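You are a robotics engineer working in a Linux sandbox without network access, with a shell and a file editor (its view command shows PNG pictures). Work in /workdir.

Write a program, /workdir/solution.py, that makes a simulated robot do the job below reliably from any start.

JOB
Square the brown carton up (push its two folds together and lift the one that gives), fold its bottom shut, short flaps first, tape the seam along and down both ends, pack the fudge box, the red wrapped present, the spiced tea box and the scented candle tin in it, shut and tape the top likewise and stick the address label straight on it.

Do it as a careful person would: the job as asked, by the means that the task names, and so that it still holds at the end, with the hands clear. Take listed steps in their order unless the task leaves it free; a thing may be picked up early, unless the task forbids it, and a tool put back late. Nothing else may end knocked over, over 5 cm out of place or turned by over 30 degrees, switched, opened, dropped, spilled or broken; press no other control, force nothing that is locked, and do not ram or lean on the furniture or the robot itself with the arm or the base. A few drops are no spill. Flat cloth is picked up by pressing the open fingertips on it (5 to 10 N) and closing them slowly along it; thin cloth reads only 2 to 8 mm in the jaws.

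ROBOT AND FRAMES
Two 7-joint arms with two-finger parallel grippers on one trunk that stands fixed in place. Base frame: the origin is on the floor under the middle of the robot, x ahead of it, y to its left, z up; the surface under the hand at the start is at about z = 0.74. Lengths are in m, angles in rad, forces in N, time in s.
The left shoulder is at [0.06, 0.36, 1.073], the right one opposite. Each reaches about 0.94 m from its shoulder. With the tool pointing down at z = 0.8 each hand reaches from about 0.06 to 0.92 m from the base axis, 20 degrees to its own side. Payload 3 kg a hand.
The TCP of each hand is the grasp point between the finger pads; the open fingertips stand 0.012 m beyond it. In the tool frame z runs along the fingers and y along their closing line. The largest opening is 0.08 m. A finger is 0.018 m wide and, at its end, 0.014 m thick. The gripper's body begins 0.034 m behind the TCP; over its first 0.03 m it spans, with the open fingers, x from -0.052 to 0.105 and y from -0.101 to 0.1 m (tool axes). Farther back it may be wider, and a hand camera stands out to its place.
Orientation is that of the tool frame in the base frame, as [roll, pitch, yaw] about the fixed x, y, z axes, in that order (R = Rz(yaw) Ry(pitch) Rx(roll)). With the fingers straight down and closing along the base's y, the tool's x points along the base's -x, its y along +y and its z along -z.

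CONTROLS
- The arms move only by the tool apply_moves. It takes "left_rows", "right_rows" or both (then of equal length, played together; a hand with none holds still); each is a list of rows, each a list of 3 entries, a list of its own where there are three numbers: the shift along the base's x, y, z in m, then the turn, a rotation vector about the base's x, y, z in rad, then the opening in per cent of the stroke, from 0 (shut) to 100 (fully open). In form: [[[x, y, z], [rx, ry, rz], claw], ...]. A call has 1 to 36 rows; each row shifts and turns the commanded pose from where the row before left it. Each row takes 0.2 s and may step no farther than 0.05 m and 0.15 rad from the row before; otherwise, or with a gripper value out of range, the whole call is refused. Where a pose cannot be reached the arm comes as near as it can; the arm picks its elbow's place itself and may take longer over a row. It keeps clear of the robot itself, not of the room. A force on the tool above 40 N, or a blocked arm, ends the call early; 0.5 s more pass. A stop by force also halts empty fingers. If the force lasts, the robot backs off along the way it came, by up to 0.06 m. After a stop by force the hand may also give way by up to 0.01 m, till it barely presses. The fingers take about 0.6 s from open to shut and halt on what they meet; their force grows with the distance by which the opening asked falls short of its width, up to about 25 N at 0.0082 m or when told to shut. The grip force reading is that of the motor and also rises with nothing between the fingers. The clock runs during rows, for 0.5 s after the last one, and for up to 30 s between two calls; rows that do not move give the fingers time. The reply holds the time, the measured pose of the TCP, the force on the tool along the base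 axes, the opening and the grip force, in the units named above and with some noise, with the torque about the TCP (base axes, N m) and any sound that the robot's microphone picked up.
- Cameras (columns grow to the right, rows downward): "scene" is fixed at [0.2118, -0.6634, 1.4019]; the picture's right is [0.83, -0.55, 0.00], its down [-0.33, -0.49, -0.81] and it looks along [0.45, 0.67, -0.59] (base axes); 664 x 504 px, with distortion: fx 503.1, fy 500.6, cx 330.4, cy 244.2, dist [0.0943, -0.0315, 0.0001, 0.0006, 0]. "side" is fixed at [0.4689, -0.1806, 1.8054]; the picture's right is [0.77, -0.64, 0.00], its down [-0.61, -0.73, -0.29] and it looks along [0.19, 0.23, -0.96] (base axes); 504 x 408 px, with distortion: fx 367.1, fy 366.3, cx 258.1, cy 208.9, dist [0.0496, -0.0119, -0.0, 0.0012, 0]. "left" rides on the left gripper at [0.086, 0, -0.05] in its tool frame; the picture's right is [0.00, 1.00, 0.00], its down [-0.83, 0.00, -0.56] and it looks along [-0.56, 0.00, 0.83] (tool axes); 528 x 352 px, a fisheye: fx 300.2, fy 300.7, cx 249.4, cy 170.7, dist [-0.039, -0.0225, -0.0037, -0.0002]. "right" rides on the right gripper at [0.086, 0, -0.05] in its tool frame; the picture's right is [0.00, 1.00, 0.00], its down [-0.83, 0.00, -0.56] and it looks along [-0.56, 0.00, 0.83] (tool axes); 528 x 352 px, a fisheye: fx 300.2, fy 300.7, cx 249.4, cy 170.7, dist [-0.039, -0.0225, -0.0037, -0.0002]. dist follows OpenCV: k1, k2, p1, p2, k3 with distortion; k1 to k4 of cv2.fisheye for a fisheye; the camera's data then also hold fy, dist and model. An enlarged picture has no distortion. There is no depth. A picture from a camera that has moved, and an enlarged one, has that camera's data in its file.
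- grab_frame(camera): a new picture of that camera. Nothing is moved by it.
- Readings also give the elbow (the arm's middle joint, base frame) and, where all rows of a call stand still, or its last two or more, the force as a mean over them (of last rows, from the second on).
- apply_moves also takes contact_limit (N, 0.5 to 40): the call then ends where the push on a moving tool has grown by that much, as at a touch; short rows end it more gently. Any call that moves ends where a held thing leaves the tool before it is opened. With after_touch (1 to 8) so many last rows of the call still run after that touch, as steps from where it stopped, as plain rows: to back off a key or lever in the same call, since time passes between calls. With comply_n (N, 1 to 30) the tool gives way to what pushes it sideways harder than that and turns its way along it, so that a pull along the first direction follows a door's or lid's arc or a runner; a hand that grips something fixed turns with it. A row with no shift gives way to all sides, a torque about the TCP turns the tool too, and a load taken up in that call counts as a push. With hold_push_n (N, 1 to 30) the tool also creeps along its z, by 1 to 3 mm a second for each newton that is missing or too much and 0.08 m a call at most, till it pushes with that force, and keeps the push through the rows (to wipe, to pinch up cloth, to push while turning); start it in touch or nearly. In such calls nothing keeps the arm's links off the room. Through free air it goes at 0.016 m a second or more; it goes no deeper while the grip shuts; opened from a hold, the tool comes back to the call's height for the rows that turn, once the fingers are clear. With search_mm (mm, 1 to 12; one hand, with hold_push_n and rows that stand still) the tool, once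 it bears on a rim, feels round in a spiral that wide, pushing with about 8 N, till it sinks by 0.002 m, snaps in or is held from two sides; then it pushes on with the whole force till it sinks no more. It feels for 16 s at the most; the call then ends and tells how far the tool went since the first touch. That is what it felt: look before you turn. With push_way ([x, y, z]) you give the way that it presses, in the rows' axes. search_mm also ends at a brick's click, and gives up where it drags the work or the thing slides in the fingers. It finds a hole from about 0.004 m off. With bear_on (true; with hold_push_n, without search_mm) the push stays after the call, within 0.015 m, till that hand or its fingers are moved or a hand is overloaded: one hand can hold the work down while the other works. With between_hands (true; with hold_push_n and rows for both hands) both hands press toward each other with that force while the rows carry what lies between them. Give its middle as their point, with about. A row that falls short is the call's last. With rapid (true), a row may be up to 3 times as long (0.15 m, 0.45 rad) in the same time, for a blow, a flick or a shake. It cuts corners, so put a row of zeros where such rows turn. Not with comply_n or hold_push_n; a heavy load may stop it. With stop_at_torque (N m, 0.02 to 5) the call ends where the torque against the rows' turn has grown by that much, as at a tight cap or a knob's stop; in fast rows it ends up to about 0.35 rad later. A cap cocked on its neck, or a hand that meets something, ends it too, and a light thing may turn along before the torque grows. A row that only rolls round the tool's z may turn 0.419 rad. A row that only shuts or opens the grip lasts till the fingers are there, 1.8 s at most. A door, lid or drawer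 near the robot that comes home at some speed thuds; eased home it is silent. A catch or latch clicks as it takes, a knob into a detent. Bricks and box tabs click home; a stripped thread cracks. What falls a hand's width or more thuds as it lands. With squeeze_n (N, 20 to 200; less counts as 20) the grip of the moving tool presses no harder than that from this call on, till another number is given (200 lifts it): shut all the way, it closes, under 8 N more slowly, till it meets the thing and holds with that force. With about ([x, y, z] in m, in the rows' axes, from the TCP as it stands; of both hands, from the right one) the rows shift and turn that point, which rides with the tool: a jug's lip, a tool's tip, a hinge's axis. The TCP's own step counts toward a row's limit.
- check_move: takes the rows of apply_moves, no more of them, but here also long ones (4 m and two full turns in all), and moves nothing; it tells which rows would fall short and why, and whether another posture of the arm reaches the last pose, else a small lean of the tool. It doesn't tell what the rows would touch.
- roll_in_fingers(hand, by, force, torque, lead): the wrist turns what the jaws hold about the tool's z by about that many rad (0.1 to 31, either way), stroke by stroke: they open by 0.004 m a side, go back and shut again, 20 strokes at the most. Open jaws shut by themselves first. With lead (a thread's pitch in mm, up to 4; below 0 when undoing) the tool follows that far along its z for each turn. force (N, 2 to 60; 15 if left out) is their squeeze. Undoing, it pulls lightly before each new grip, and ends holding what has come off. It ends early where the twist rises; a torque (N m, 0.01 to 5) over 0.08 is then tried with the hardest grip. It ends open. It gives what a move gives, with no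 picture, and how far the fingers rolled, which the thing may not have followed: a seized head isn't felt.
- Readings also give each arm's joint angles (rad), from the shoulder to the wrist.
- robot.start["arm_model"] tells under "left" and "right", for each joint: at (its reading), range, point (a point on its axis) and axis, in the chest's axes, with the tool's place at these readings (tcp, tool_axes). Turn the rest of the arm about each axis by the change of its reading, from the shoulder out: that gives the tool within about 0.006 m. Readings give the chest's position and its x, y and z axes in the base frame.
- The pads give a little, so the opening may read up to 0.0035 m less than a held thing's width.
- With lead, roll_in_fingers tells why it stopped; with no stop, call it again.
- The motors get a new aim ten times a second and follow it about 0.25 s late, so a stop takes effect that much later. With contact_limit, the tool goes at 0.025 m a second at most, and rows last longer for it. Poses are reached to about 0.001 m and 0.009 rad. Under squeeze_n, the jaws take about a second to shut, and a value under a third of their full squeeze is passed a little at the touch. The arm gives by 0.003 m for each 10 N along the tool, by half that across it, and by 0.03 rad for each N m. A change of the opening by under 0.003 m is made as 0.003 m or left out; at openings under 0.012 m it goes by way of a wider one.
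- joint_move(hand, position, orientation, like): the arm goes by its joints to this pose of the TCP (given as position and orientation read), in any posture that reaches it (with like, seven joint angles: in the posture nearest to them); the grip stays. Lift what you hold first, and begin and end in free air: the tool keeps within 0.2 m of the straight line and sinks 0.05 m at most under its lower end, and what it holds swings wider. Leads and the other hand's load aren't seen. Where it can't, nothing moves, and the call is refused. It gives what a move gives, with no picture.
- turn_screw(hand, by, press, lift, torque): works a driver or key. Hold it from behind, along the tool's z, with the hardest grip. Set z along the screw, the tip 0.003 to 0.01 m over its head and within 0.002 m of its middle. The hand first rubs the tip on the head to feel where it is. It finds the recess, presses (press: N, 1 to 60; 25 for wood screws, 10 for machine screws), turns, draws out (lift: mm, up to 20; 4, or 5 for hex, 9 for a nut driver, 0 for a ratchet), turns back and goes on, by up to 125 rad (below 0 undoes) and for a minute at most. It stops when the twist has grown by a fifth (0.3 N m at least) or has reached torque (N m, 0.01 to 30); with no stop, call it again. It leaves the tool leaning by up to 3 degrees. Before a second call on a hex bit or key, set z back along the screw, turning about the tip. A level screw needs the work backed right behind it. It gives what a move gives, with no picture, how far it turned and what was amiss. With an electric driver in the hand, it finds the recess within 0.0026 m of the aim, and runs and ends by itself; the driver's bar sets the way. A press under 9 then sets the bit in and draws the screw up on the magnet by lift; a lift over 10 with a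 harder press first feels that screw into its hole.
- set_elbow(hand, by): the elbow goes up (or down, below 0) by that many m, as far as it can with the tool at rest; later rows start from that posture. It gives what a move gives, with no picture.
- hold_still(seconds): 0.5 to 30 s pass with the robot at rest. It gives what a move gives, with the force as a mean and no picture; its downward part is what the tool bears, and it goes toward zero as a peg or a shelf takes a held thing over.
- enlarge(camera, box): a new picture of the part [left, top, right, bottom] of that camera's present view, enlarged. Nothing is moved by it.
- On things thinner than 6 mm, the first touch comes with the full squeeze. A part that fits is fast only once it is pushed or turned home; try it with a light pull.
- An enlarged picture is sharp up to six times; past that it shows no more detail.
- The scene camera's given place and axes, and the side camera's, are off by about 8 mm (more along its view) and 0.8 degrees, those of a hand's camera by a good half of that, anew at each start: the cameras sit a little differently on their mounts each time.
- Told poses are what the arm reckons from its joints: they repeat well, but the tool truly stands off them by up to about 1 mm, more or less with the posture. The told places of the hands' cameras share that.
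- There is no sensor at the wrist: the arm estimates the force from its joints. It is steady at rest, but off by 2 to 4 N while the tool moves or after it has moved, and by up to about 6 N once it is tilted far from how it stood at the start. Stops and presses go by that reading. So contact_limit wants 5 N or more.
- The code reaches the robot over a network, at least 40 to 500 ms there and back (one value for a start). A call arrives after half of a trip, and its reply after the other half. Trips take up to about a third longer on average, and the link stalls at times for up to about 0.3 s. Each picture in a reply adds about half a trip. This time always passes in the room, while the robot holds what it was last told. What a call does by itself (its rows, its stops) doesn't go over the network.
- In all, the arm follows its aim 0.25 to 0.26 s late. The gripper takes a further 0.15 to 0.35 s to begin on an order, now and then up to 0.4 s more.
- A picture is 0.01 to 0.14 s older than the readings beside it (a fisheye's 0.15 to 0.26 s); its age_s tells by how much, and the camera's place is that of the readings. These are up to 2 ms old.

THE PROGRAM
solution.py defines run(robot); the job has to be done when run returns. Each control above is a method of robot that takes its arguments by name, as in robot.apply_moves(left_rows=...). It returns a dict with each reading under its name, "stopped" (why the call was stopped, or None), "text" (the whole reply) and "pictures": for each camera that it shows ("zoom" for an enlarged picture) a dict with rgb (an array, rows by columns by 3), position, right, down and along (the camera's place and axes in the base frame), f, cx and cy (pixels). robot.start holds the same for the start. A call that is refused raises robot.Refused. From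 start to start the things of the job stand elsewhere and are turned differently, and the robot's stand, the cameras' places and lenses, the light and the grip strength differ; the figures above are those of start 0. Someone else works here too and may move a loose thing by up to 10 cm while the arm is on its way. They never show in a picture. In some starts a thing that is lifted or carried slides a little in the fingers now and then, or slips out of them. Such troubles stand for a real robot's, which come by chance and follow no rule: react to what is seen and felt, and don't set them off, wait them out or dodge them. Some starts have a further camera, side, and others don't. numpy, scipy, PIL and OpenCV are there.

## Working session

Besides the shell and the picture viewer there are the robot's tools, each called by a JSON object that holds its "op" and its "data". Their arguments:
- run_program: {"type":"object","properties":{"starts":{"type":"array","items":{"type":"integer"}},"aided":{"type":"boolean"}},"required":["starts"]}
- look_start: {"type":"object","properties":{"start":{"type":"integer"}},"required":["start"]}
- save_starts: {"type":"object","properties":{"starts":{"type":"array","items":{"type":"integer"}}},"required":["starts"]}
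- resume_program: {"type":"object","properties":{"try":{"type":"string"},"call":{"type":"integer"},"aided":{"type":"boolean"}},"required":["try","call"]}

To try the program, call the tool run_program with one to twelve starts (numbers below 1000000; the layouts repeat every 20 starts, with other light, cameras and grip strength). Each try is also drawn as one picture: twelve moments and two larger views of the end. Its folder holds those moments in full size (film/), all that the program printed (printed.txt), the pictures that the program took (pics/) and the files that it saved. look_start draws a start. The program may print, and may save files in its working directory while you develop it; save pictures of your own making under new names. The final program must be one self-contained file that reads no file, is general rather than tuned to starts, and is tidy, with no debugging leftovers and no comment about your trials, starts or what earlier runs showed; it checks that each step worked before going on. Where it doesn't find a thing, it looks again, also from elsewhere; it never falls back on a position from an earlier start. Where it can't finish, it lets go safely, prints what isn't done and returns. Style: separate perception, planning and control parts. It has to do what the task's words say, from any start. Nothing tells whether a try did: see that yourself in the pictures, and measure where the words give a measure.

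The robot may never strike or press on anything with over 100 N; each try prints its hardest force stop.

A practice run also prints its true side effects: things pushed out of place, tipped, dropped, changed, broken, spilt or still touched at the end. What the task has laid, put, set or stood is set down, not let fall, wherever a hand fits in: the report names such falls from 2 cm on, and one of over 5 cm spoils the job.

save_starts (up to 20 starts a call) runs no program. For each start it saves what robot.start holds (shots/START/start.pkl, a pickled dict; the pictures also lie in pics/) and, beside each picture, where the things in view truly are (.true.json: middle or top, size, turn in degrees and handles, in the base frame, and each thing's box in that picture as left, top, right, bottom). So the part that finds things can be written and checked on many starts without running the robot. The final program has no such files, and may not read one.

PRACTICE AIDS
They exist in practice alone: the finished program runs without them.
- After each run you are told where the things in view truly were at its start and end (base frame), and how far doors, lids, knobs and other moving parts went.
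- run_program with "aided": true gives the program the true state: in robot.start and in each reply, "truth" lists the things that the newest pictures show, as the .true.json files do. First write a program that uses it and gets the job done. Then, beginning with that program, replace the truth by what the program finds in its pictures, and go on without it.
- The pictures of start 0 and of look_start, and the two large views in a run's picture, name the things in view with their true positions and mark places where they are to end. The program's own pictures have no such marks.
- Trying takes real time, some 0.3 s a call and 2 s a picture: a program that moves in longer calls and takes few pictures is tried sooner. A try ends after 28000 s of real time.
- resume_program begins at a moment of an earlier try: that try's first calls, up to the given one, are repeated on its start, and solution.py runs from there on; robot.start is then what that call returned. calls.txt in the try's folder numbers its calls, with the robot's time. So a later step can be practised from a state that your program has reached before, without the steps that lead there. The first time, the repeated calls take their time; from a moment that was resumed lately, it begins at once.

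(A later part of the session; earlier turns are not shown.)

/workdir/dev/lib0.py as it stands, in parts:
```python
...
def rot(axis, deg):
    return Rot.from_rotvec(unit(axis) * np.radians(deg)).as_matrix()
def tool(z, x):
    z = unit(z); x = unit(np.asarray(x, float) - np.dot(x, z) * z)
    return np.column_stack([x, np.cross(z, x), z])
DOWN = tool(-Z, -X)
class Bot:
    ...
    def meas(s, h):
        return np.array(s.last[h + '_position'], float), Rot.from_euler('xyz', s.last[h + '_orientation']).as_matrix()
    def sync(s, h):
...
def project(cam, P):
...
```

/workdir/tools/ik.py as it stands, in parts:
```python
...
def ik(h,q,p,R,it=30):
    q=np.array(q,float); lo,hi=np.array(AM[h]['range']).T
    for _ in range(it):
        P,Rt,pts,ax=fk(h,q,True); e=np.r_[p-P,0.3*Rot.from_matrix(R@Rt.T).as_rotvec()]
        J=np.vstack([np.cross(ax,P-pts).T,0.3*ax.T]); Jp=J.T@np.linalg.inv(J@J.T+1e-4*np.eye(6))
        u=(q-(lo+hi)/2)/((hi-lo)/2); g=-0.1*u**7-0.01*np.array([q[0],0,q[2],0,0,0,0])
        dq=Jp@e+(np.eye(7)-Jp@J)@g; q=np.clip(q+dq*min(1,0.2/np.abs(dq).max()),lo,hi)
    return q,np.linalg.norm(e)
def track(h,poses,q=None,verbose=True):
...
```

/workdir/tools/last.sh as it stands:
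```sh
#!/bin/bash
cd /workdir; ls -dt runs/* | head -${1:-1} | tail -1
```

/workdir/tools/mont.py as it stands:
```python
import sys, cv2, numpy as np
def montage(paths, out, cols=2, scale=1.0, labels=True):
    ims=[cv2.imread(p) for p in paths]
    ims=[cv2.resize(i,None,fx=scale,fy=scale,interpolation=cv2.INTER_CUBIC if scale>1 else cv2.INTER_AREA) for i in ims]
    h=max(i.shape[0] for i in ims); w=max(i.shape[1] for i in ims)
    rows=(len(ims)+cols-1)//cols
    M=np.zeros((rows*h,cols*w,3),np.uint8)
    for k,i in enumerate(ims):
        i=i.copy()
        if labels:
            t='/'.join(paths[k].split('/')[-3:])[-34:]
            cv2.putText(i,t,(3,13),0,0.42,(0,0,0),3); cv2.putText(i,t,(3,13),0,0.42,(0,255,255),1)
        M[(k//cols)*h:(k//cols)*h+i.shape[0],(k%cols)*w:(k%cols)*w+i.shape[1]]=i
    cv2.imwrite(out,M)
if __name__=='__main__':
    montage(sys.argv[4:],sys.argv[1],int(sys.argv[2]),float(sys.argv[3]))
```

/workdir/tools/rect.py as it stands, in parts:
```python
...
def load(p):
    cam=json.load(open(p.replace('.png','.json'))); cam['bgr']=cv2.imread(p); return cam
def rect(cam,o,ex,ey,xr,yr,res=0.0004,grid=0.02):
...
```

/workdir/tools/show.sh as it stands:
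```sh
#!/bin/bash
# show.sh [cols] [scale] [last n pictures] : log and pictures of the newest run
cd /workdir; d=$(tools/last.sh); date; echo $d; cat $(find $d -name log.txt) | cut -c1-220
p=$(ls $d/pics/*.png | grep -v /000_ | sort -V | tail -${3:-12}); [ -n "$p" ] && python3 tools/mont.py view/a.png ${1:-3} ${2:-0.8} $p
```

```bash
cd /workdir; tools/show.sh 3 0.7 9 | grep -v feeder
```

```text
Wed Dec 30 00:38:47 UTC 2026
runs/040_start9
[2 t=435.4] 
    l p[ 0.5743 -0.0526  0.9481] e[ 0.2  0.1 -0.4] re0.006 F[ 1.8 -1.4 -1.1] T[0.21 0.11 0.18] o0.0002 g33
    r p[ 0.6616 -0.0958  0.9397] e[ 0.4 -0.6 -1.2] re0.004 F[-2.6 -0.6  1.8] T[ 0.02 -0.38 -0.08] o0.0000 g23
[3 t=437.6] press
    l p[ 0.5744 -0.0522  0.9478] e[ 0.3  0.5 -0.7] re0.004 F[ 2.2  0.2 -4.6] T[0.08 0.14 0.21] o0.0002 g33
    r p[ 0.6609 -0.0947  0.9341] e[-0.3  0.5  5.2] re0.006 F[-3.2 -0.2 15.6] T[-0.05 -0.25  0.03] o0.0000 g22
    [0.623, -0.077, 0.932] -115.0 1 [0.919, 0.946] {}
[6 t=441.5] open
    l p[ 0.5738 -0.0525  0.9482] e[-0.3  0.2 -0.3] re0.004 F[ 0.7 -0.4 -2.7] T[ 0.15 -0.1   0.13] o0.0103 g0
    r p[ 0.6609 -0.0946  0.9341] e[-0.3  0.6  5.2] re0.006 F[-2.7 -0.4 15.5] T[ 0.03 -0.27  0.01] o0.0000 g22
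    [0.622, -0.076, 0.93] -115.0 1 [0.919, 0.942] {}
[8 t=444.2] (-0.046, 0.021)
    l p[ 0.5703 -0.0505  0.9477] e[-0.2  0.5  0.2] re0.004 F[ 1.7 -0.2 -2.9] T[ 0.17 -0.09  0.1 ] o0.0103 g0
    r p[ 0.6609 -0.0946  0.9341] e[-0.3  0.6  5.2] re0.006 F[-2.7 -0.2 15.4] T[ 0.03 -0.27  0.  ] o0.0000 g23
    [0.621, -0.075, 0.929] -115.0 1 [0.919, 0.939] {}
[10 t=446.9] (-0.05, 0.02)
    l p[ 0.5671 -0.0491  0.9466] e[0.2 0.1 0.1] re0.004 F[ 1.8  1.1 -1.3] T[0.   0.01 0.06] o0.0103 g0
    r p[ 0.6609 -0.0945  0.9341] e[-0.3  0.7  5.2] re0.006 F[-2.7 -0.2 15.6] T[ 0.02 -0.3   0.01] o0.0000 g23
    [0.621, -0.075, 0.927] -115.0 1 [0.919, 0.936] {}
[12 t=449.6] (-0.056, 0.02)
    l p[ 0.5609 -0.0465  0.9465] e[-0.6  0.1 -0. ] re0.004 F[ 1.4  1.6 -1.5] T[ 0.01  0.01 -0.07] o0.0103 g0
    r p[ 0.6609 -0.0945  0.9341] e[-0.3  0.7  5.2] re0.006 F[-2.4 -0.1 15.3] T[ 0.04 -0.28  0.  ] o0.0000 g22
    [0.619, -0.074, 0.919] -115.0 1 [0.919, 0.92] {}
[14 t=452.9] (-0.066, 0.022)
    l p[ 0.5522 -0.0421  0.9481] e[-0.3  0.1 -0.4] re0.004 F[-0.1  1.9 -0.5] T[-0.1  -0.06 -0.04] o0.0103 g0
    r p[ 0.6609 -0.0945  0.934 ] e[-0.3  0.7  5.1] re0.008 F[-2.4  0.  15.3] T[ 0.01 -0.29  0.01] o0.0000 g22
    [0.619, -0.074, 0.919] -115.0 1 [0.919, 0.92] {}
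[16 t=455.8] away
    l p[ 0.5221 -0.0266  0.9865] e[ 0.1  0.7 -0. ] re0.004 F[ 0.1 -0.1 -0.5] T[0.12 0.02 0.03] o0.0103 g0
    r p[ 0.661  -0.0945  0.934 ] e[-0.2  0.7  5.1] re0.008 F[-2.6  0.3 15.7] T[ 0.02 -0.27  0.01] o0.0000 g23
    [0.619, -0.074, 0.919] -115.0 1 [0.919, 0.92] {}
```

View /workdir/view/a.png

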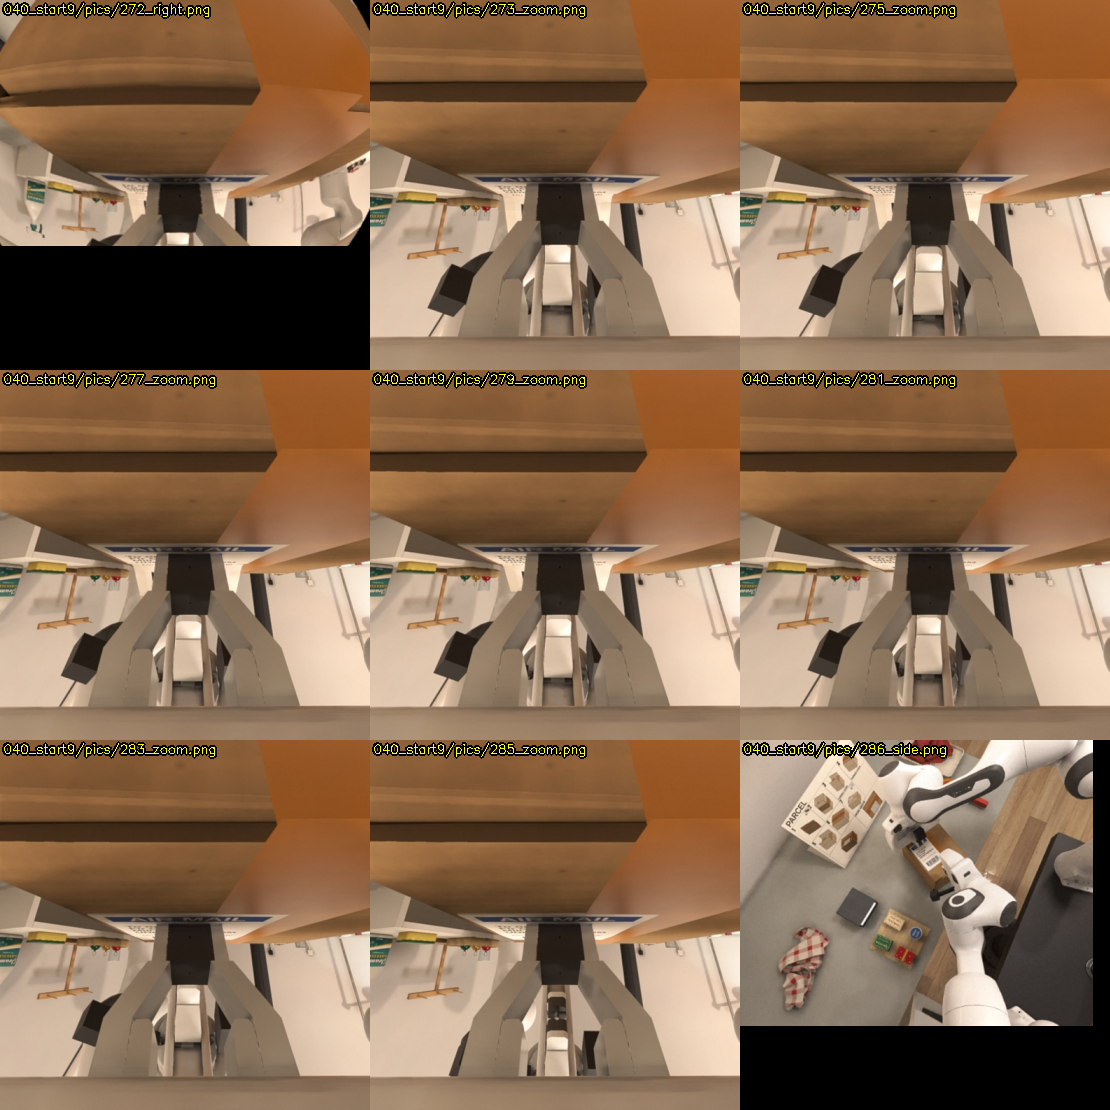

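```bash
cd /workdir; cat > /tmp/a.py <<'E'
exec(open('tools/ik.py').read())
print(AM['left']['range'],AM['right']['range'])
for h in ('left','right'):
  for sg in (1,-1):
    print(h,sg)
    track(h,[(a,np.array([0.585,-0.09,0.80]),rot(Z,sg*a)@DOWN) for a in (0,45,90,135,180)])
E
python3 /tmp/a.py; cat tools/rect.py | head -30
```

```text
[[-2.86234, 2.86234], [-1.72788, 1.72788], [-2.86234, 2.86234], [0.10472, 3.03687], [-2.86234, 2.86234], [-0.57596, 3.12414], [-3.64774, 2.07694]] [[-2.86234, 2.86234], [-1.72788, 1.72788], [-2.86234, 2.86234], [0.10472, 3.03687], [-2.86234, 2.86234], [-0.57596, 3.12414], [-3.64774, 2.07694]]
left 1
l 0 [ 0.51  0.81  0.23  1.6  -0.24  0.76  0.85] err0 elbow [0.3  0.2  1.23] wrist [ 0.53 -0.02  1.01]
l 45 [ 0.68  0.8   0.04  1.61 -0.04  0.74  1.52] err0 elbow [0.28 0.18 1.23] wrist [ 0.52 -0.03  1.01]
l 90 [ 1.12  0.88 -0.49  1.58  0.52  0.81  1.99] err0 elbow [0.22 0.12 1.22] wrist [ 0.5  -0.05  1.01]
l 135 [ 1.57  1.39 -1.26  1.51  1.37  1.27  2.08] err119 elbow [0.14 0.04 1.1 ] wrist [ 0.5  -0.08  1.01]
l 180 [ 1.6   1.5  -1.36  1.51  1.49  1.37  2.08] err351 elbow [0.13 0.04 1.08] wrist [ 0.5  -0.08  1.01]
left -1
l 0 [ 0.51  0.81  0.23  1.6  -0.24  0.76  0.85] err0 elbow [0.3  0.2  1.23] wrist [ 0.53 -0.02  1.01]
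l 45 [ 0.39  0.84  0.38  1.59 -0.4   0.78  0.15] err0 elbow [0.31 0.22 1.23] wrist [ 0.53 -0.02  1.01]
l 90 [ 0.3   0.87  0.48  1.58 -0.51  0.81 -0.58] err0 elbow [0.32 0.24 1.22] wrist [ 0.54 -0.02  1.01]
l 135 [ 0.25  0.9   0.55  1.58 -0.59  0.83 -1.32] err0 elbow [0.33 0.25 1.21] wrist [ 0.54 -0.01  1.01]
l 180 [ 0.21  0.92  0.6   1.57 -0.64  0.85 -2.08] err0 elbow [0.34 0.25 1.21] wrist [ 0.54 -0.01  1.01]
right 1
r 0 [ 0.34  0.56  0.13  2.05 -0.13  0.53  0.56] err0 elbow [ 0.28 -0.27  1.3 ] wrist [ 0.51 -0.14  1.01]
r 45 [ 0.18  0.58  0.28  2.05 -0.3   0.55 -0.11] err0 elbow [ 0.29 -0.29  1.29] wrist [ 0.52 -0.14  1.01]
r 90 [ 0.07  0.61  0.39  2.04 -0.42  0.57 -0.82] err0 elbow [ 0.3  -0.31  1.29] wrist [ 0.52 -0.15  1.01]
r 135 [-0.01  0.63  0.47  2.03 -0.5   0.59 -1.55] err0 elbow [ 0.31 -0.33  1.28] wrist [ 0.52 -0.15  1.01]
r 180 [-0.07  0.65  0.53  2.03 -0.57  0.61 -2.29] err0 elbow [ 0.31 -0.34  1.28] wrist [ 0.53 -0.16  1.01]
right -1
r 0 [ 0.34  0.56  0.13  2.05 -0.13  0.53  0.56] err0 elbow [ 0.28 -0.27  1.3 ] wrist [ 0.51 -0.14  1.01]
r 45 [ 0.48  0.56 -0.01  2.05  0.01  0.53  1.25] err0 elbow [ 0.27 -0.25  1.3 ] wrist [ 0.51 -0.13  1.01]
r 90 [ 0.83  0.6  -0.35  2.04  0.37  0.56  1.8 ] err0 elbow [ 0.24 -0.2   1.29] wrist [ 0.5  -0.11  1.01]
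r 135 [ 1.47  1.01 -1.05  1.97  1.15  0.94  2.08] err24 elbow [ 0.16 -0.08  1.21] wrist [ 0.5  -0.07  1.01]
r 180 [ 1.63  1.4  -1.33  1.94  1.49  1.29  2.08] err234 elbow [ 0.12 -0.04  1.11] wrist [ 0.5  -0.07  1.01]
import json, cv2, numpy as np, sys
sys.path.insert(0,'/workdir/tools')
src=open('/workdir/dev/lib0.py').read().replace("_LOG = open('log.txt', 'w')","_LOG=sys.stdout")
exec(src)
def load(p):
    cam=json.load(open(p.replace('.png','.json'))); cam['bgr']=cv2.imread(p); return cam
def rect(cam,o,ex,ey,xr,yr,res=0.0004,grid=0.02):
    xs=np.arange(xr[0],xr[1],res); ys=np.arange(yr[1],yr[0],-res)
    P=np.asarray(o)+xs[None,:,None]*np.asarray(ex)+ys[:,None,None]*np.asarray(ey)
    uv=project(cam,P.reshape(-1,3)).reshape(len(ys),len(xs),2).astype(np.float32)
    im=cv2.remap(cam['bgr'],uv[...,0],uv[...,1],cv2.INTER_CUBIC)
    if grid:
        ov=im.copy()
        for g in np.arange(np.ceil(xr[0]/grid)*grid,xr[1],grid):
            c=int((g-xr[0])/res); cv2.line(ov,(c,0),(c,im.shape[0]),(255,255,0),1); cv2.putText(im,'%d'%round(g*1000),(c+1,10),0,0.35,(0,0,0),1);cv2.putText(ov,'%d'%round(g*1000),(c+1,10),0,0.35,(0,0,0),1)
        for g in np.arange(np.ceil(yr[0]/grid)*grid,yr[1],grid):
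            r=int((yr[1]-g)/res); cv2.line(ov,(0,r),(im.shape[1],r),(255,255,0),1); cv2.putText(im,'%d'%round(g*1000),(1,r-1),0,0.35,(0,0,0),1);cv2.putText(ov,'%d'%round(g*1000),(1,r-1),0,0.35,(0,0,0),1)
        im=cv2.addWeighted(im,0.7,ov,0.3,0)
    return im
```

```bash
cd /workdir; cat > /tmp/pk.py <<'E'
exec(open('tools/rect.py').read())
def box(x,y,z,n=9):
    g=np.stack(np.meshgrid(np.linspace(*x,n),np.linspace(*y,2*n+1),np.linspace(*z,n)),-1).reshape(-1,3); return g
def hand(w):
    P={'body':box((-30,30),(-101,101),(-100,-35),13),'black':box((-52,-30),(-19,19),(-86,-49)),'brk':box((30,90),(-13,13),(-90,-72))}
    cam=np.array([(98,53),(112,73),(90,86),(77,69)]); P['cam']=np.array([[*(a*(1-t)+b*t)] for a,b in zip(cam,np.roll(cam,1,0)) for t in np.linspace(0,1,6)]); P['cam']=np.array([[x,y,-z] for x,z in P['cam'] for y in (-13,0,13)])
    P['fing']=np.vstack([box((-9,9),(s*w/2,s*(w/2+14)),(-10,12),4) for s in (1,-1)]+[box((-10,10),(s*(w/2+6),s*(w/2+24)),(-35,-15),4) for s in (1,-1)])
    return P
def H(s,v,mg,ang=72,floor=748):
    k=1/np.tan(np.radians(ang)); es=np.abs(s)-(110-mg); ev=np.abs(v)-(75-mg)
    h=np.full(s.shape,float(floor))
    h=np.where((es>0)&(np.abs(v)<80+mg)&(es<80+mg),840.3+np.maximum(es-2,0)*k,h)
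    h=np.where((ev>0)&(np.abs(s)<115+mg)&(ev<80+mg),np.maximum(h,844.3+np.maximum(ev-2,0)*k),h)
    return h
def low(s,v,phi,tau,w,mg=5,ang=72):
    R=rot(Y,-phi)@rot(X,tau)@tool(-Z,Y)   # u=X, v=Y; phi>0 leans to -u; tau>0 leans to -v
    o={}
    for n,P in hand(w+8).items():
        Q=P@R.T; o[n]=(H(Q[:,0]+s,Q[:,1]+v,mg,ang)-Q[:,2]).max()
    n=max(o,key=o.get); return o[n],n
if __name__=='__main__':
  for ang in (72,80):
   for s,v in ((0,20),(0,30),(50,30),(60,20),(60,30),(62,40),(60,0),(60,-8),(60,-15),(0,-8),(0,-15)):
    r=sorted((round(low(s,v,p,t,46,ang=ang)[0]),p,t,low(s,v,p,t,46,ang=ang)[1]) for p in (0,10,15,20,25) for t in (0,4,8,12,16,20))
    print(ang,s,v,r[:2],[x for x in r if x[1]==20][:2],[x for x in r if x[1]==15][:1])
E
python3 /tmp/pk.py
```

```text
72 0 20 [(768, 0, 20, 'cam'), (775, 0, 16, 'cam')] [(842, 20, 0, 'body'), (844, 20, 4, 'body')] [(833, 15, 0, 'body')]
72 0 30 [(771, 0, 20, 'cam'), (779, 0, 16, 'cam')] [(842, 20, 0, 'body'), (844, 20, 4, 'body')] [(833, 15, 0, 'body')]
72 50 30 [(788, 25, 20, 'body'), (791, 25, 16, 'cam')] [(793, 20, 16, 'body'), (795, 20, 12, 'cam')] [(798, 15, 12, 'body')]
72 60 20 [(791, 25, 16, 'body'), (793, 20, 12, 'body')] [(793, 20, 12, 'body'), (796, 20, 16, 'body')] [(813, 15, 0, 'fing')]
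72 60 30 [(791, 25, 16, 'cam'), (794, 25, 20, 'body')] [(795, 20, 12, 'cam'), (796, 20, 16, 'body')] [(813, 15, 4, 'fing')]
72 62 40 [(802, 25, 12, 'cam'), (809, 25, 8, 'cam')] [(813, 20, 4, 'cam'), (820, 20, 0, 'cam')] [(814, 15, 4, 'fing')]
72 60 0 [(789, 25, 12, 'cam'), (792, 20, 8, 'cam')] [(792, 20, 8, 'cam'), (793, 20, 12, 'body')] [(813, 15, 0, 'fing')]
72 60 -8 [(791, 20, 8, 'body'), (793, 25, 8, 'cam')] [(791, 20, 8, 'body'), (797, 20, 4, 'cam')] [(813, 15, 0, 'fing')]
72 60 -15 [(803, 20, 0, 'cam'), (805, 25, 0, 'cam')] [(803, 20, 0, 'cam'), (808, 20, 4, 'black')] [(813, 15, 0, 'fing')]
72 0 -8 [(781, 0, 8, 'cam'), (789, 0, 4, 'cam')] [(842, 20, 0, 'body'), (844, 20, 4, 'body')] [(833, 15, 0, 'body')]
72 0 -15 [(795, 0, 0, 'cam'), (799, 0, 4, 'black')] [(842, 20, 0, 'body'), (844, 20, 4, 'body')] [(833, 15, 0, 'body')]
80 0 20 [(765, 0, 20, 'cam'), (771, 0, 16, 'cam')] [(842, 20, 0, 'body'), (844, 20, 4, 'body')] [(833, 15, 0, 'body')]
80 0 30 [(767, 0, 20, 'cam'), (773, 0, 16, 'cam')] [(842, 20, 0, 'body'), (844, 20, 4, 'body')] [(833, 15, 0, 'body')]
80 50 30 [(786, 25, 16, 'cam'), (788, 25, 20, 'body')] [(790, 20, 12, 'body'), (793, 20, 16, 'body')] [(793, 15, 8, 'body')]
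80 60 20 [(790, 25, 12, 'cam'), (791, 25, 16, 'body')] [(793, 20, 8, 'cam'), (793, 20, 12, 'body')] [(813, 15, 0, 'fing')]
80 60 30 [(791, 25, 16, 'body'), (792, 25, 12, 'cam')] [(793, 20, 12, 'body'), (795, 20, 8, 'cam')] [(813, 15, 0, 'fing')]
80 62 40 [(794, 25, 12, 'cam'), (800, 25, 8, 'cam')] [(809, 20, 4, 'fing'), (811, 20, 0, 'cam')] [(813, 15, 0, 'fing')]
80 60 0 [(787, 25, 12, 'cam'), (791, 20, 8, 'body')] [(791, 20, 8, 'body'), (793, 20, 12, 'body')] [(813, 15, 0, 'fing')]
80 60 -8 [(791, 20, 8, 'body'), (792, 25, 8, 'cam')] [(791, 20, 8, 'body'), (795, 20, 4, 'cam')] [(813, 15, 0, 'fing')]
80 60 -15 [(801, 20, 0, 'cam'), (804, 25, 0, 'cam')] [(801, 20, 0, 'cam'), (808, 20, 4, 'black')] [(813, 15, 0, 'fing')]
80 0 -8 [(780, 0, 8, 'cam'), (787, 0, 4, 'cam')] [(842, 20, 0, 'body'), (844, 20, 4, 'body')] [(833, 15, 0, 'body')]
80 0 -15 [(793, 0, 0, 'cam'), (799, 0, 4, 'black')] [(842, 20, 0, 'body'), (844, 20, 4, 'body')] [(833, 15, 0, 'body')]
```

```bash
cd /workdir; python3 tools/mont.py view/a.png 5 0.5 $(for i in $(seq 0 19); do ls shots/$i/pics/*scene.png; done); ls shots/0 shots/0/pics; python3 - <<'E'
import json,glob
for i in range(20):
    T={}
    for f in glob.glob(f'shots/{i}/pics/*.true.json'):
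        d=json.load(open(f)); d=d if isinstance(d,list) else d.get('things',d)
        for t in d: T[t['name']]=t
    print(i,[(n[:9],T[n]['centre'],T[n]['yaw']) for n in ('brown carton','red tape gun','label feeder','plywood mat') if n in T],'side' if glob.glob(f'shots/{i}/pics/*side.png') else '')
E
```

```text
shots/0:
pics
start.pkl

shots/0/pics:
000_left.json
000_left.png
000_left.true.json
000_right.json
000_right.png
000_right.true.json
000_scene.json
000_scene.png
000_scene.true.json
000_side.json
000_side.png
000_side.true.json
0 [('brown car', [0.653, -0.055, 0.742], -70.0), ('red tape ', [0.648, -0.417, 0.769], 10.0), ('plywood m', [0.575, 0.256, 0.743], -94.0)] side
1 [('brown car', [0.631, -0.094, 0.742], -76.0), ('red tape ', [0.649, -0.42, 0.769], 10.0), ('label fee', [0.789, 0.197, 0.777], -104.0), ('plywood m', [0.596, 0.243, 0.743], -83.0)] side
2 [('brown car', [0.658, -0.061, 0.742], -83.0), ('plywood m', [0.578, 0.255, 0.743], -91.0)] side
3 [('brown car', [0.643, -0.07, 0.742], -95.0), ('plywood m', [0.593, 0.251, 0.743], -97.0)] side
4 [('brown car', [0.634, -0.049, 0.742], -101.0), ('plywood m', [0.592, 0.257, 0.743], -102.0)] side
5 [('brown car', [0.651, -0.068, 0.742], -91.0)] side
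6 [('brown car', [0.644, -0.047, 0.742], -76.0), ('plywood m', [0.594, 0.252, 0.743], -97.0)] side
7 [('brown car', [0.673, -0.057, 0.742], -60.0), ('label fee', [0.776, 0.223, 0.777], -69.0), ('plywood m', [0.575, 0.249, 0.743], -88.0)] side
8 [('brown car', [0.659, -0.052, 0.742], -84.0), ('plywood m', [0.579, 0.245, 0.743], -90.0)] side
9 [('brown car', [0.624, -0.055, 0.742], -90.0), ('plywood m', [0.579, 0.245, 0.743], -90.0)] side
10 [('brown car', [0.649, -0.072, 0.742], -71.0), ('red tape ', [0.65, -0.412, 0.769], 6.0), ('plywood m', [0.574, 0.25, 0.743], -92.0)] side
11 [('brown car', [0.631, -0.078, 0.742], -97.0), ('red tape ', [0.653, -0.416, 0.769], 8.0)] side
12 [('brown car', [0.66, -0.053, 0.742], -82.0), ('label fee', [0.799, 0.204, 0.777], -74.0), ('plywood m', [0.582, 0.25, 0.743], -83.0)] side
13 [('brown car', [0.658, -0.059, 0.742], -64.0), ('plywood m', [0.579, 0.245, 0.743], -90.0)] side
14 [('brown car', [0.623, -0.09, 0.742], -118.0), ('label fee', [0.778, 0.19, 0.777], -80.0), ('plywood m', [0.588, 0.246, 0.743], -83.0)] side
15 [('brown car', [0.668, -0.062, 0.742], -78.0)] side
16 [('brown car', [0.62, -0.083, 0.742], -79.0)] side
17 [('brown car', [0.635, -0.058, 0.742], -113.0), ('plywood m', [0.579, 0.245, 0.743], -90.0)] side
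18 [('brown car', [0.616, -0.059, 0.742], -63.0)] side
19 [('brown car', [0.664, -0.072, 0.742], -104.0), ('label fee', [0.759, 0.212, 0.777], -89.0), ('plywood m', [0.579, 0.245, 0.743], -90.0)] side
```

View /workdir/view/a.png

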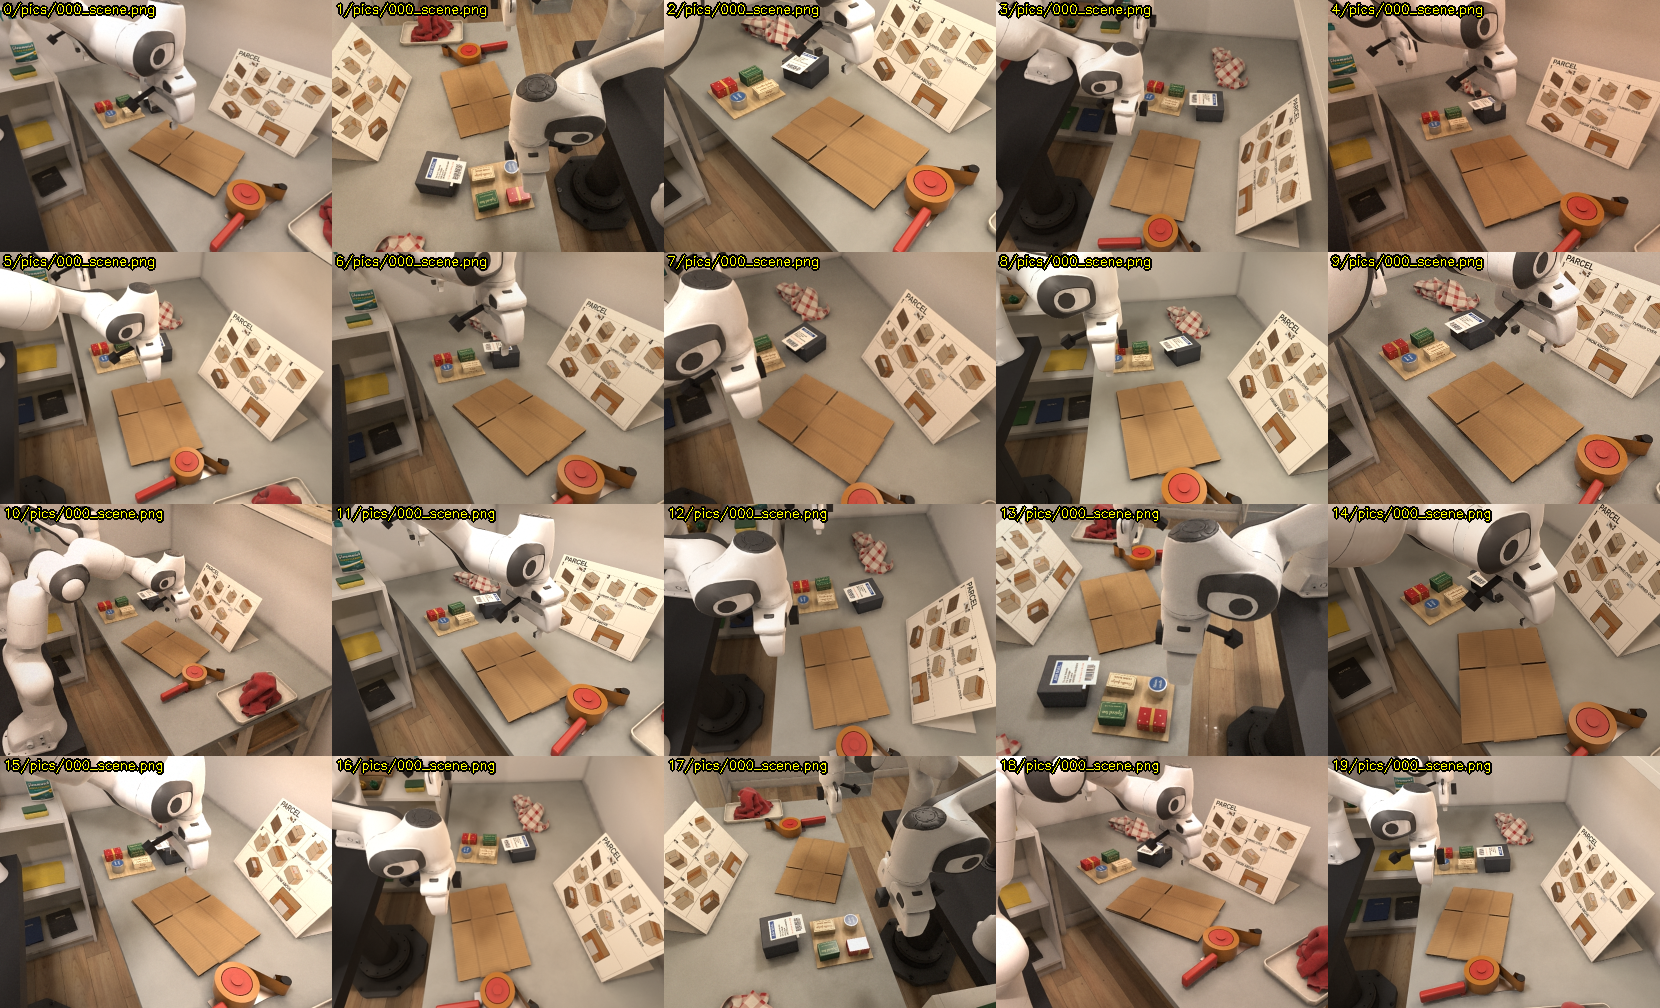

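```bash
cd /workdir; python3 - <<'E'
import json,glob
from collections import defaultdict
A=defaultdict(list)
for f in glob.glob('shots/*/pics/*.true.json')+glob.glob('runs/*/pics/*.true.json'):
    d=json.load(open(f)); d=d if isinstance(d,list) else d.get('things',d)
    for t in d:
        if 'carton' not in t['name']: A[t['name']].append((t.get('centre'),t.get('size'),t.get('yaw')))
for n,v in A.items(): print(n,len(v),v[0],v[-1])
exec(open('tools/rect.py').read())
ims=[]
for i in (9,3,12,17):
    cam=load(f'shots/{i}/pics/000_side.png'); ims.append(rect(cam,[0,0,0.74],-Y,X,(-0.5,0.7),(0.1,1.2),0.002,0.1))
cv2.imwrite('view/a.png',np.vstack([np.hstack(ims[:2]),np.hstack(ims[2:])]))
E
```

```text
fudge box 80 ([0.635, 0.2, 0.761], [0.075, 0.044, 0.03], -9.0) ([0.65, 0.204, 0.761], [0.075, 0.044, 0.03], 5.0)
red wrapped present 80 ([0.549, 0.305, 0.763], [0.07, 0.046, 0.034], -7.0) ([0.54, 0.284, 0.763], [0.07, 0.046, 0.034], 7.0)
spiced tea box 80 ([0.648, 0.291, 0.765], [0.066, 0.046, 0.038], -4.0) ([0.64, 0.295, 0.765], [0.066, 0.046, 0.038], 10.0)
scented candle tin 80 ([0.538, 0.212, 0.764], [0.052, 0.052, 0.037], -97.0) ([0.552, 0.191, 0.764], [0.052, 0.052, 0.037], -83.0)
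address label 80 ([0.77, 0.196, 0.815], [0.076, 0.114, 0.0], -85.0) ([0.764, 0.203, 0.815], [0.076, 0.114, 0.0], -104.0)
plywood mat 60 ([0.593, 0.251, 0.743], [0.18, 0.19, 0.006], -97.0) ([0.596, 0.243, 0.743], [0.18, 0.19, 0.006], -83.0)
red tape gun 16 ([0.653, -0.416, 0.769], [0.307, 0.125, 0.058], 8.0) ([0.649, -0.42, 0.769], [0.307, 0.125, 0.058], 10.0)
label feeder 20 ([0.778, 0.19, 0.777], [0.12, 0.118, 0.075], -80.0) ([0.789, 0.197, 0.777], [0.12, 0.118, 0.075], -104.0)
sponge 4 ([0.28, 0.588, 0.876], None, None) ([0.28, 0.588, 0.876], None, None)
```

View /workdir/view/a.png

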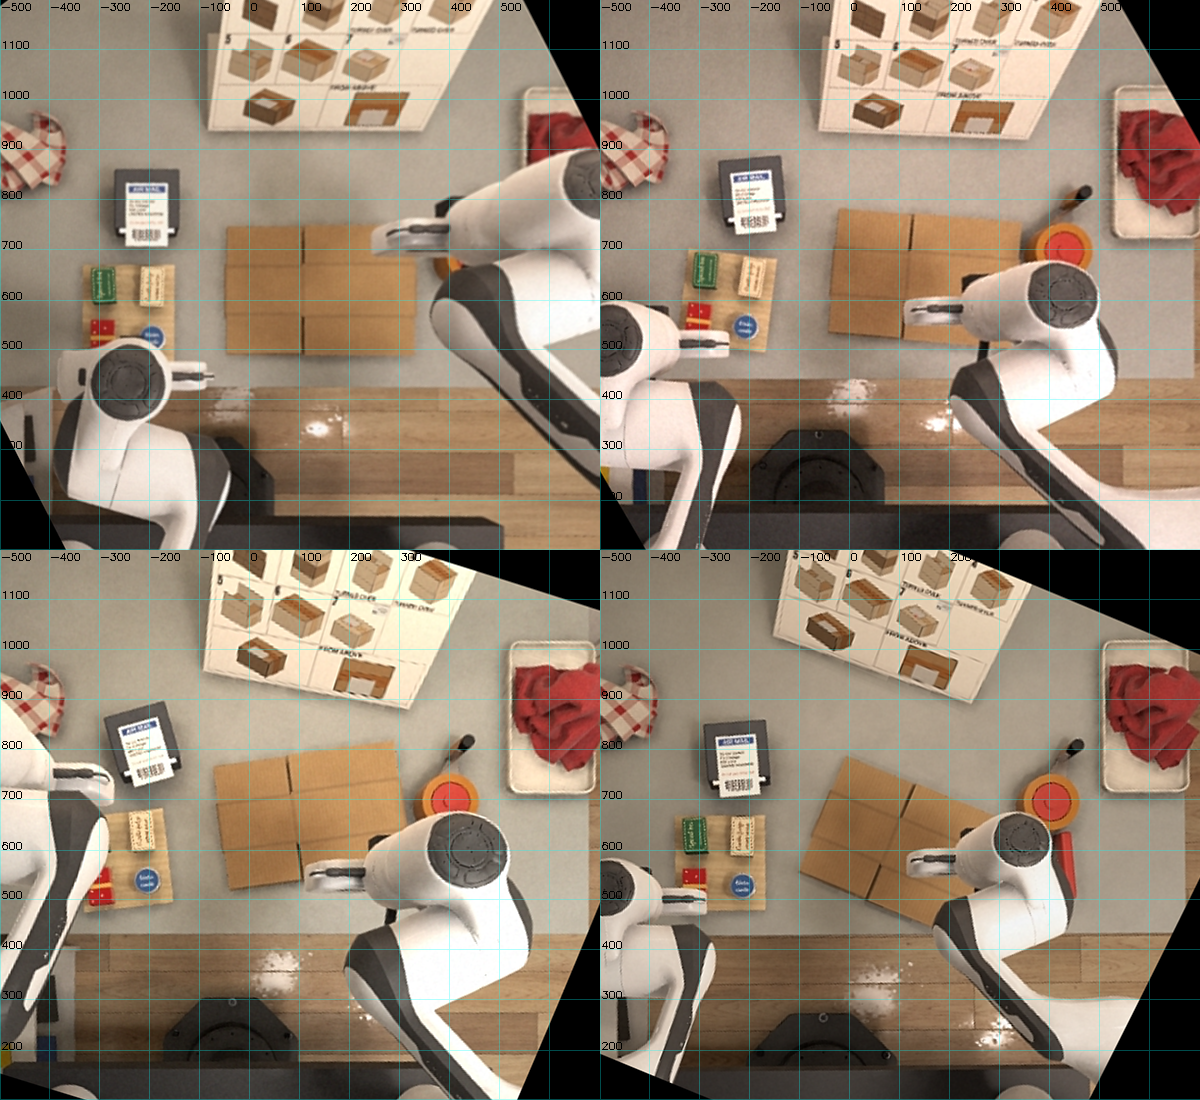

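```bash
cd /workdir; python3 - <<'E'
exec(open('tools/rect.py').read())
for i in range(20):
    cam=load(f'shots/{i}/pics/000_side.png'); c2=load(f'shots/{i}/pics/000_scene.png'); print(i,np.round(cam['position'],2),np.round(c2['position'],2))
cam=load('shots/1/pics/000_scene.png'); c2=load('shots/17/pics/000_scene.png')
out=[]
for c in (cam,c2,load('shots/13/pics/000_scene.png')):
    im=c['bgr'].copy()
    for x,col in ((0.05,(0,0,255)),(0.1,(0,255,0)),(0.15,(255,0,0))):
        for z in (0.9,1.0,1.1,1.2):
            uv=project(c,[[x,y,z] for y in np.linspace(-0.3,0.3,20)]).astype(np.int32); cv2.polylines(im,[uv],False,col,1); cv2.putText(im,str(z),tuple(int(k) for k in uv[0]),0,0.35,col)
    out.append(im)
cv2.imwrite('view/a.png',np.hstack(out[:2]))
E
```

```text
0 [ 0.47 -0.18  1.81] [ 0.21 -0.66  1.4 ]
1 [0.3  0.09 1.79] [0.63 0.61 1.62]
2 [0.46 0.16 1.81] [ 0.18 -0.61  1.45]
3 [0.49 0.18 1.79] [ 0.75 -0.89  1.78]
4 [0.56 0.1  1.81] [ 0.22 -0.66  1.35]
5 [0.35 0.12 1.79] [ 0.43 -0.95  1.75]
6 [0.48 0.05 1.79] [ 0.31 -0.67  1.38]
7 [0.45 0.21 1.78] [ 0.49 -0.6   1.6 ]
8 [0.55 0.33 1.76] [ 0.6  -0.76  1.43]
9 [0.49 0.23 1.77] [ 0.2  -0.6   1.44]
10 [0.37 0.05 1.78] [ 0.07 -1.25  1.86]
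11 [ 0.37 -0.01  1.8 ] [ 0.19 -0.66  1.38]
12 [0.42 0.09 1.81] [ 0.61 -0.54  1.65]
13 [0.49 0.06 1.82] [0.47 0.67 1.5 ]
14 [0.52 0.02 1.86] [ 0.24 -0.62  1.53]
15 [0.55 0.16 1.82] [ 0.36 -0.69  1.44]
16 [ 0.77 -0.02  1.83] [ 0.67 -0.59  1.63]
17 [0.38 0.14 2.19] [0.71 0.7  1.58]
18 [0.49 0.01 1.81] [ 0.08 -0.95  1.51]
19 [0.31 0.08 1.78] [ 0.63 -1.05  1.65]
```

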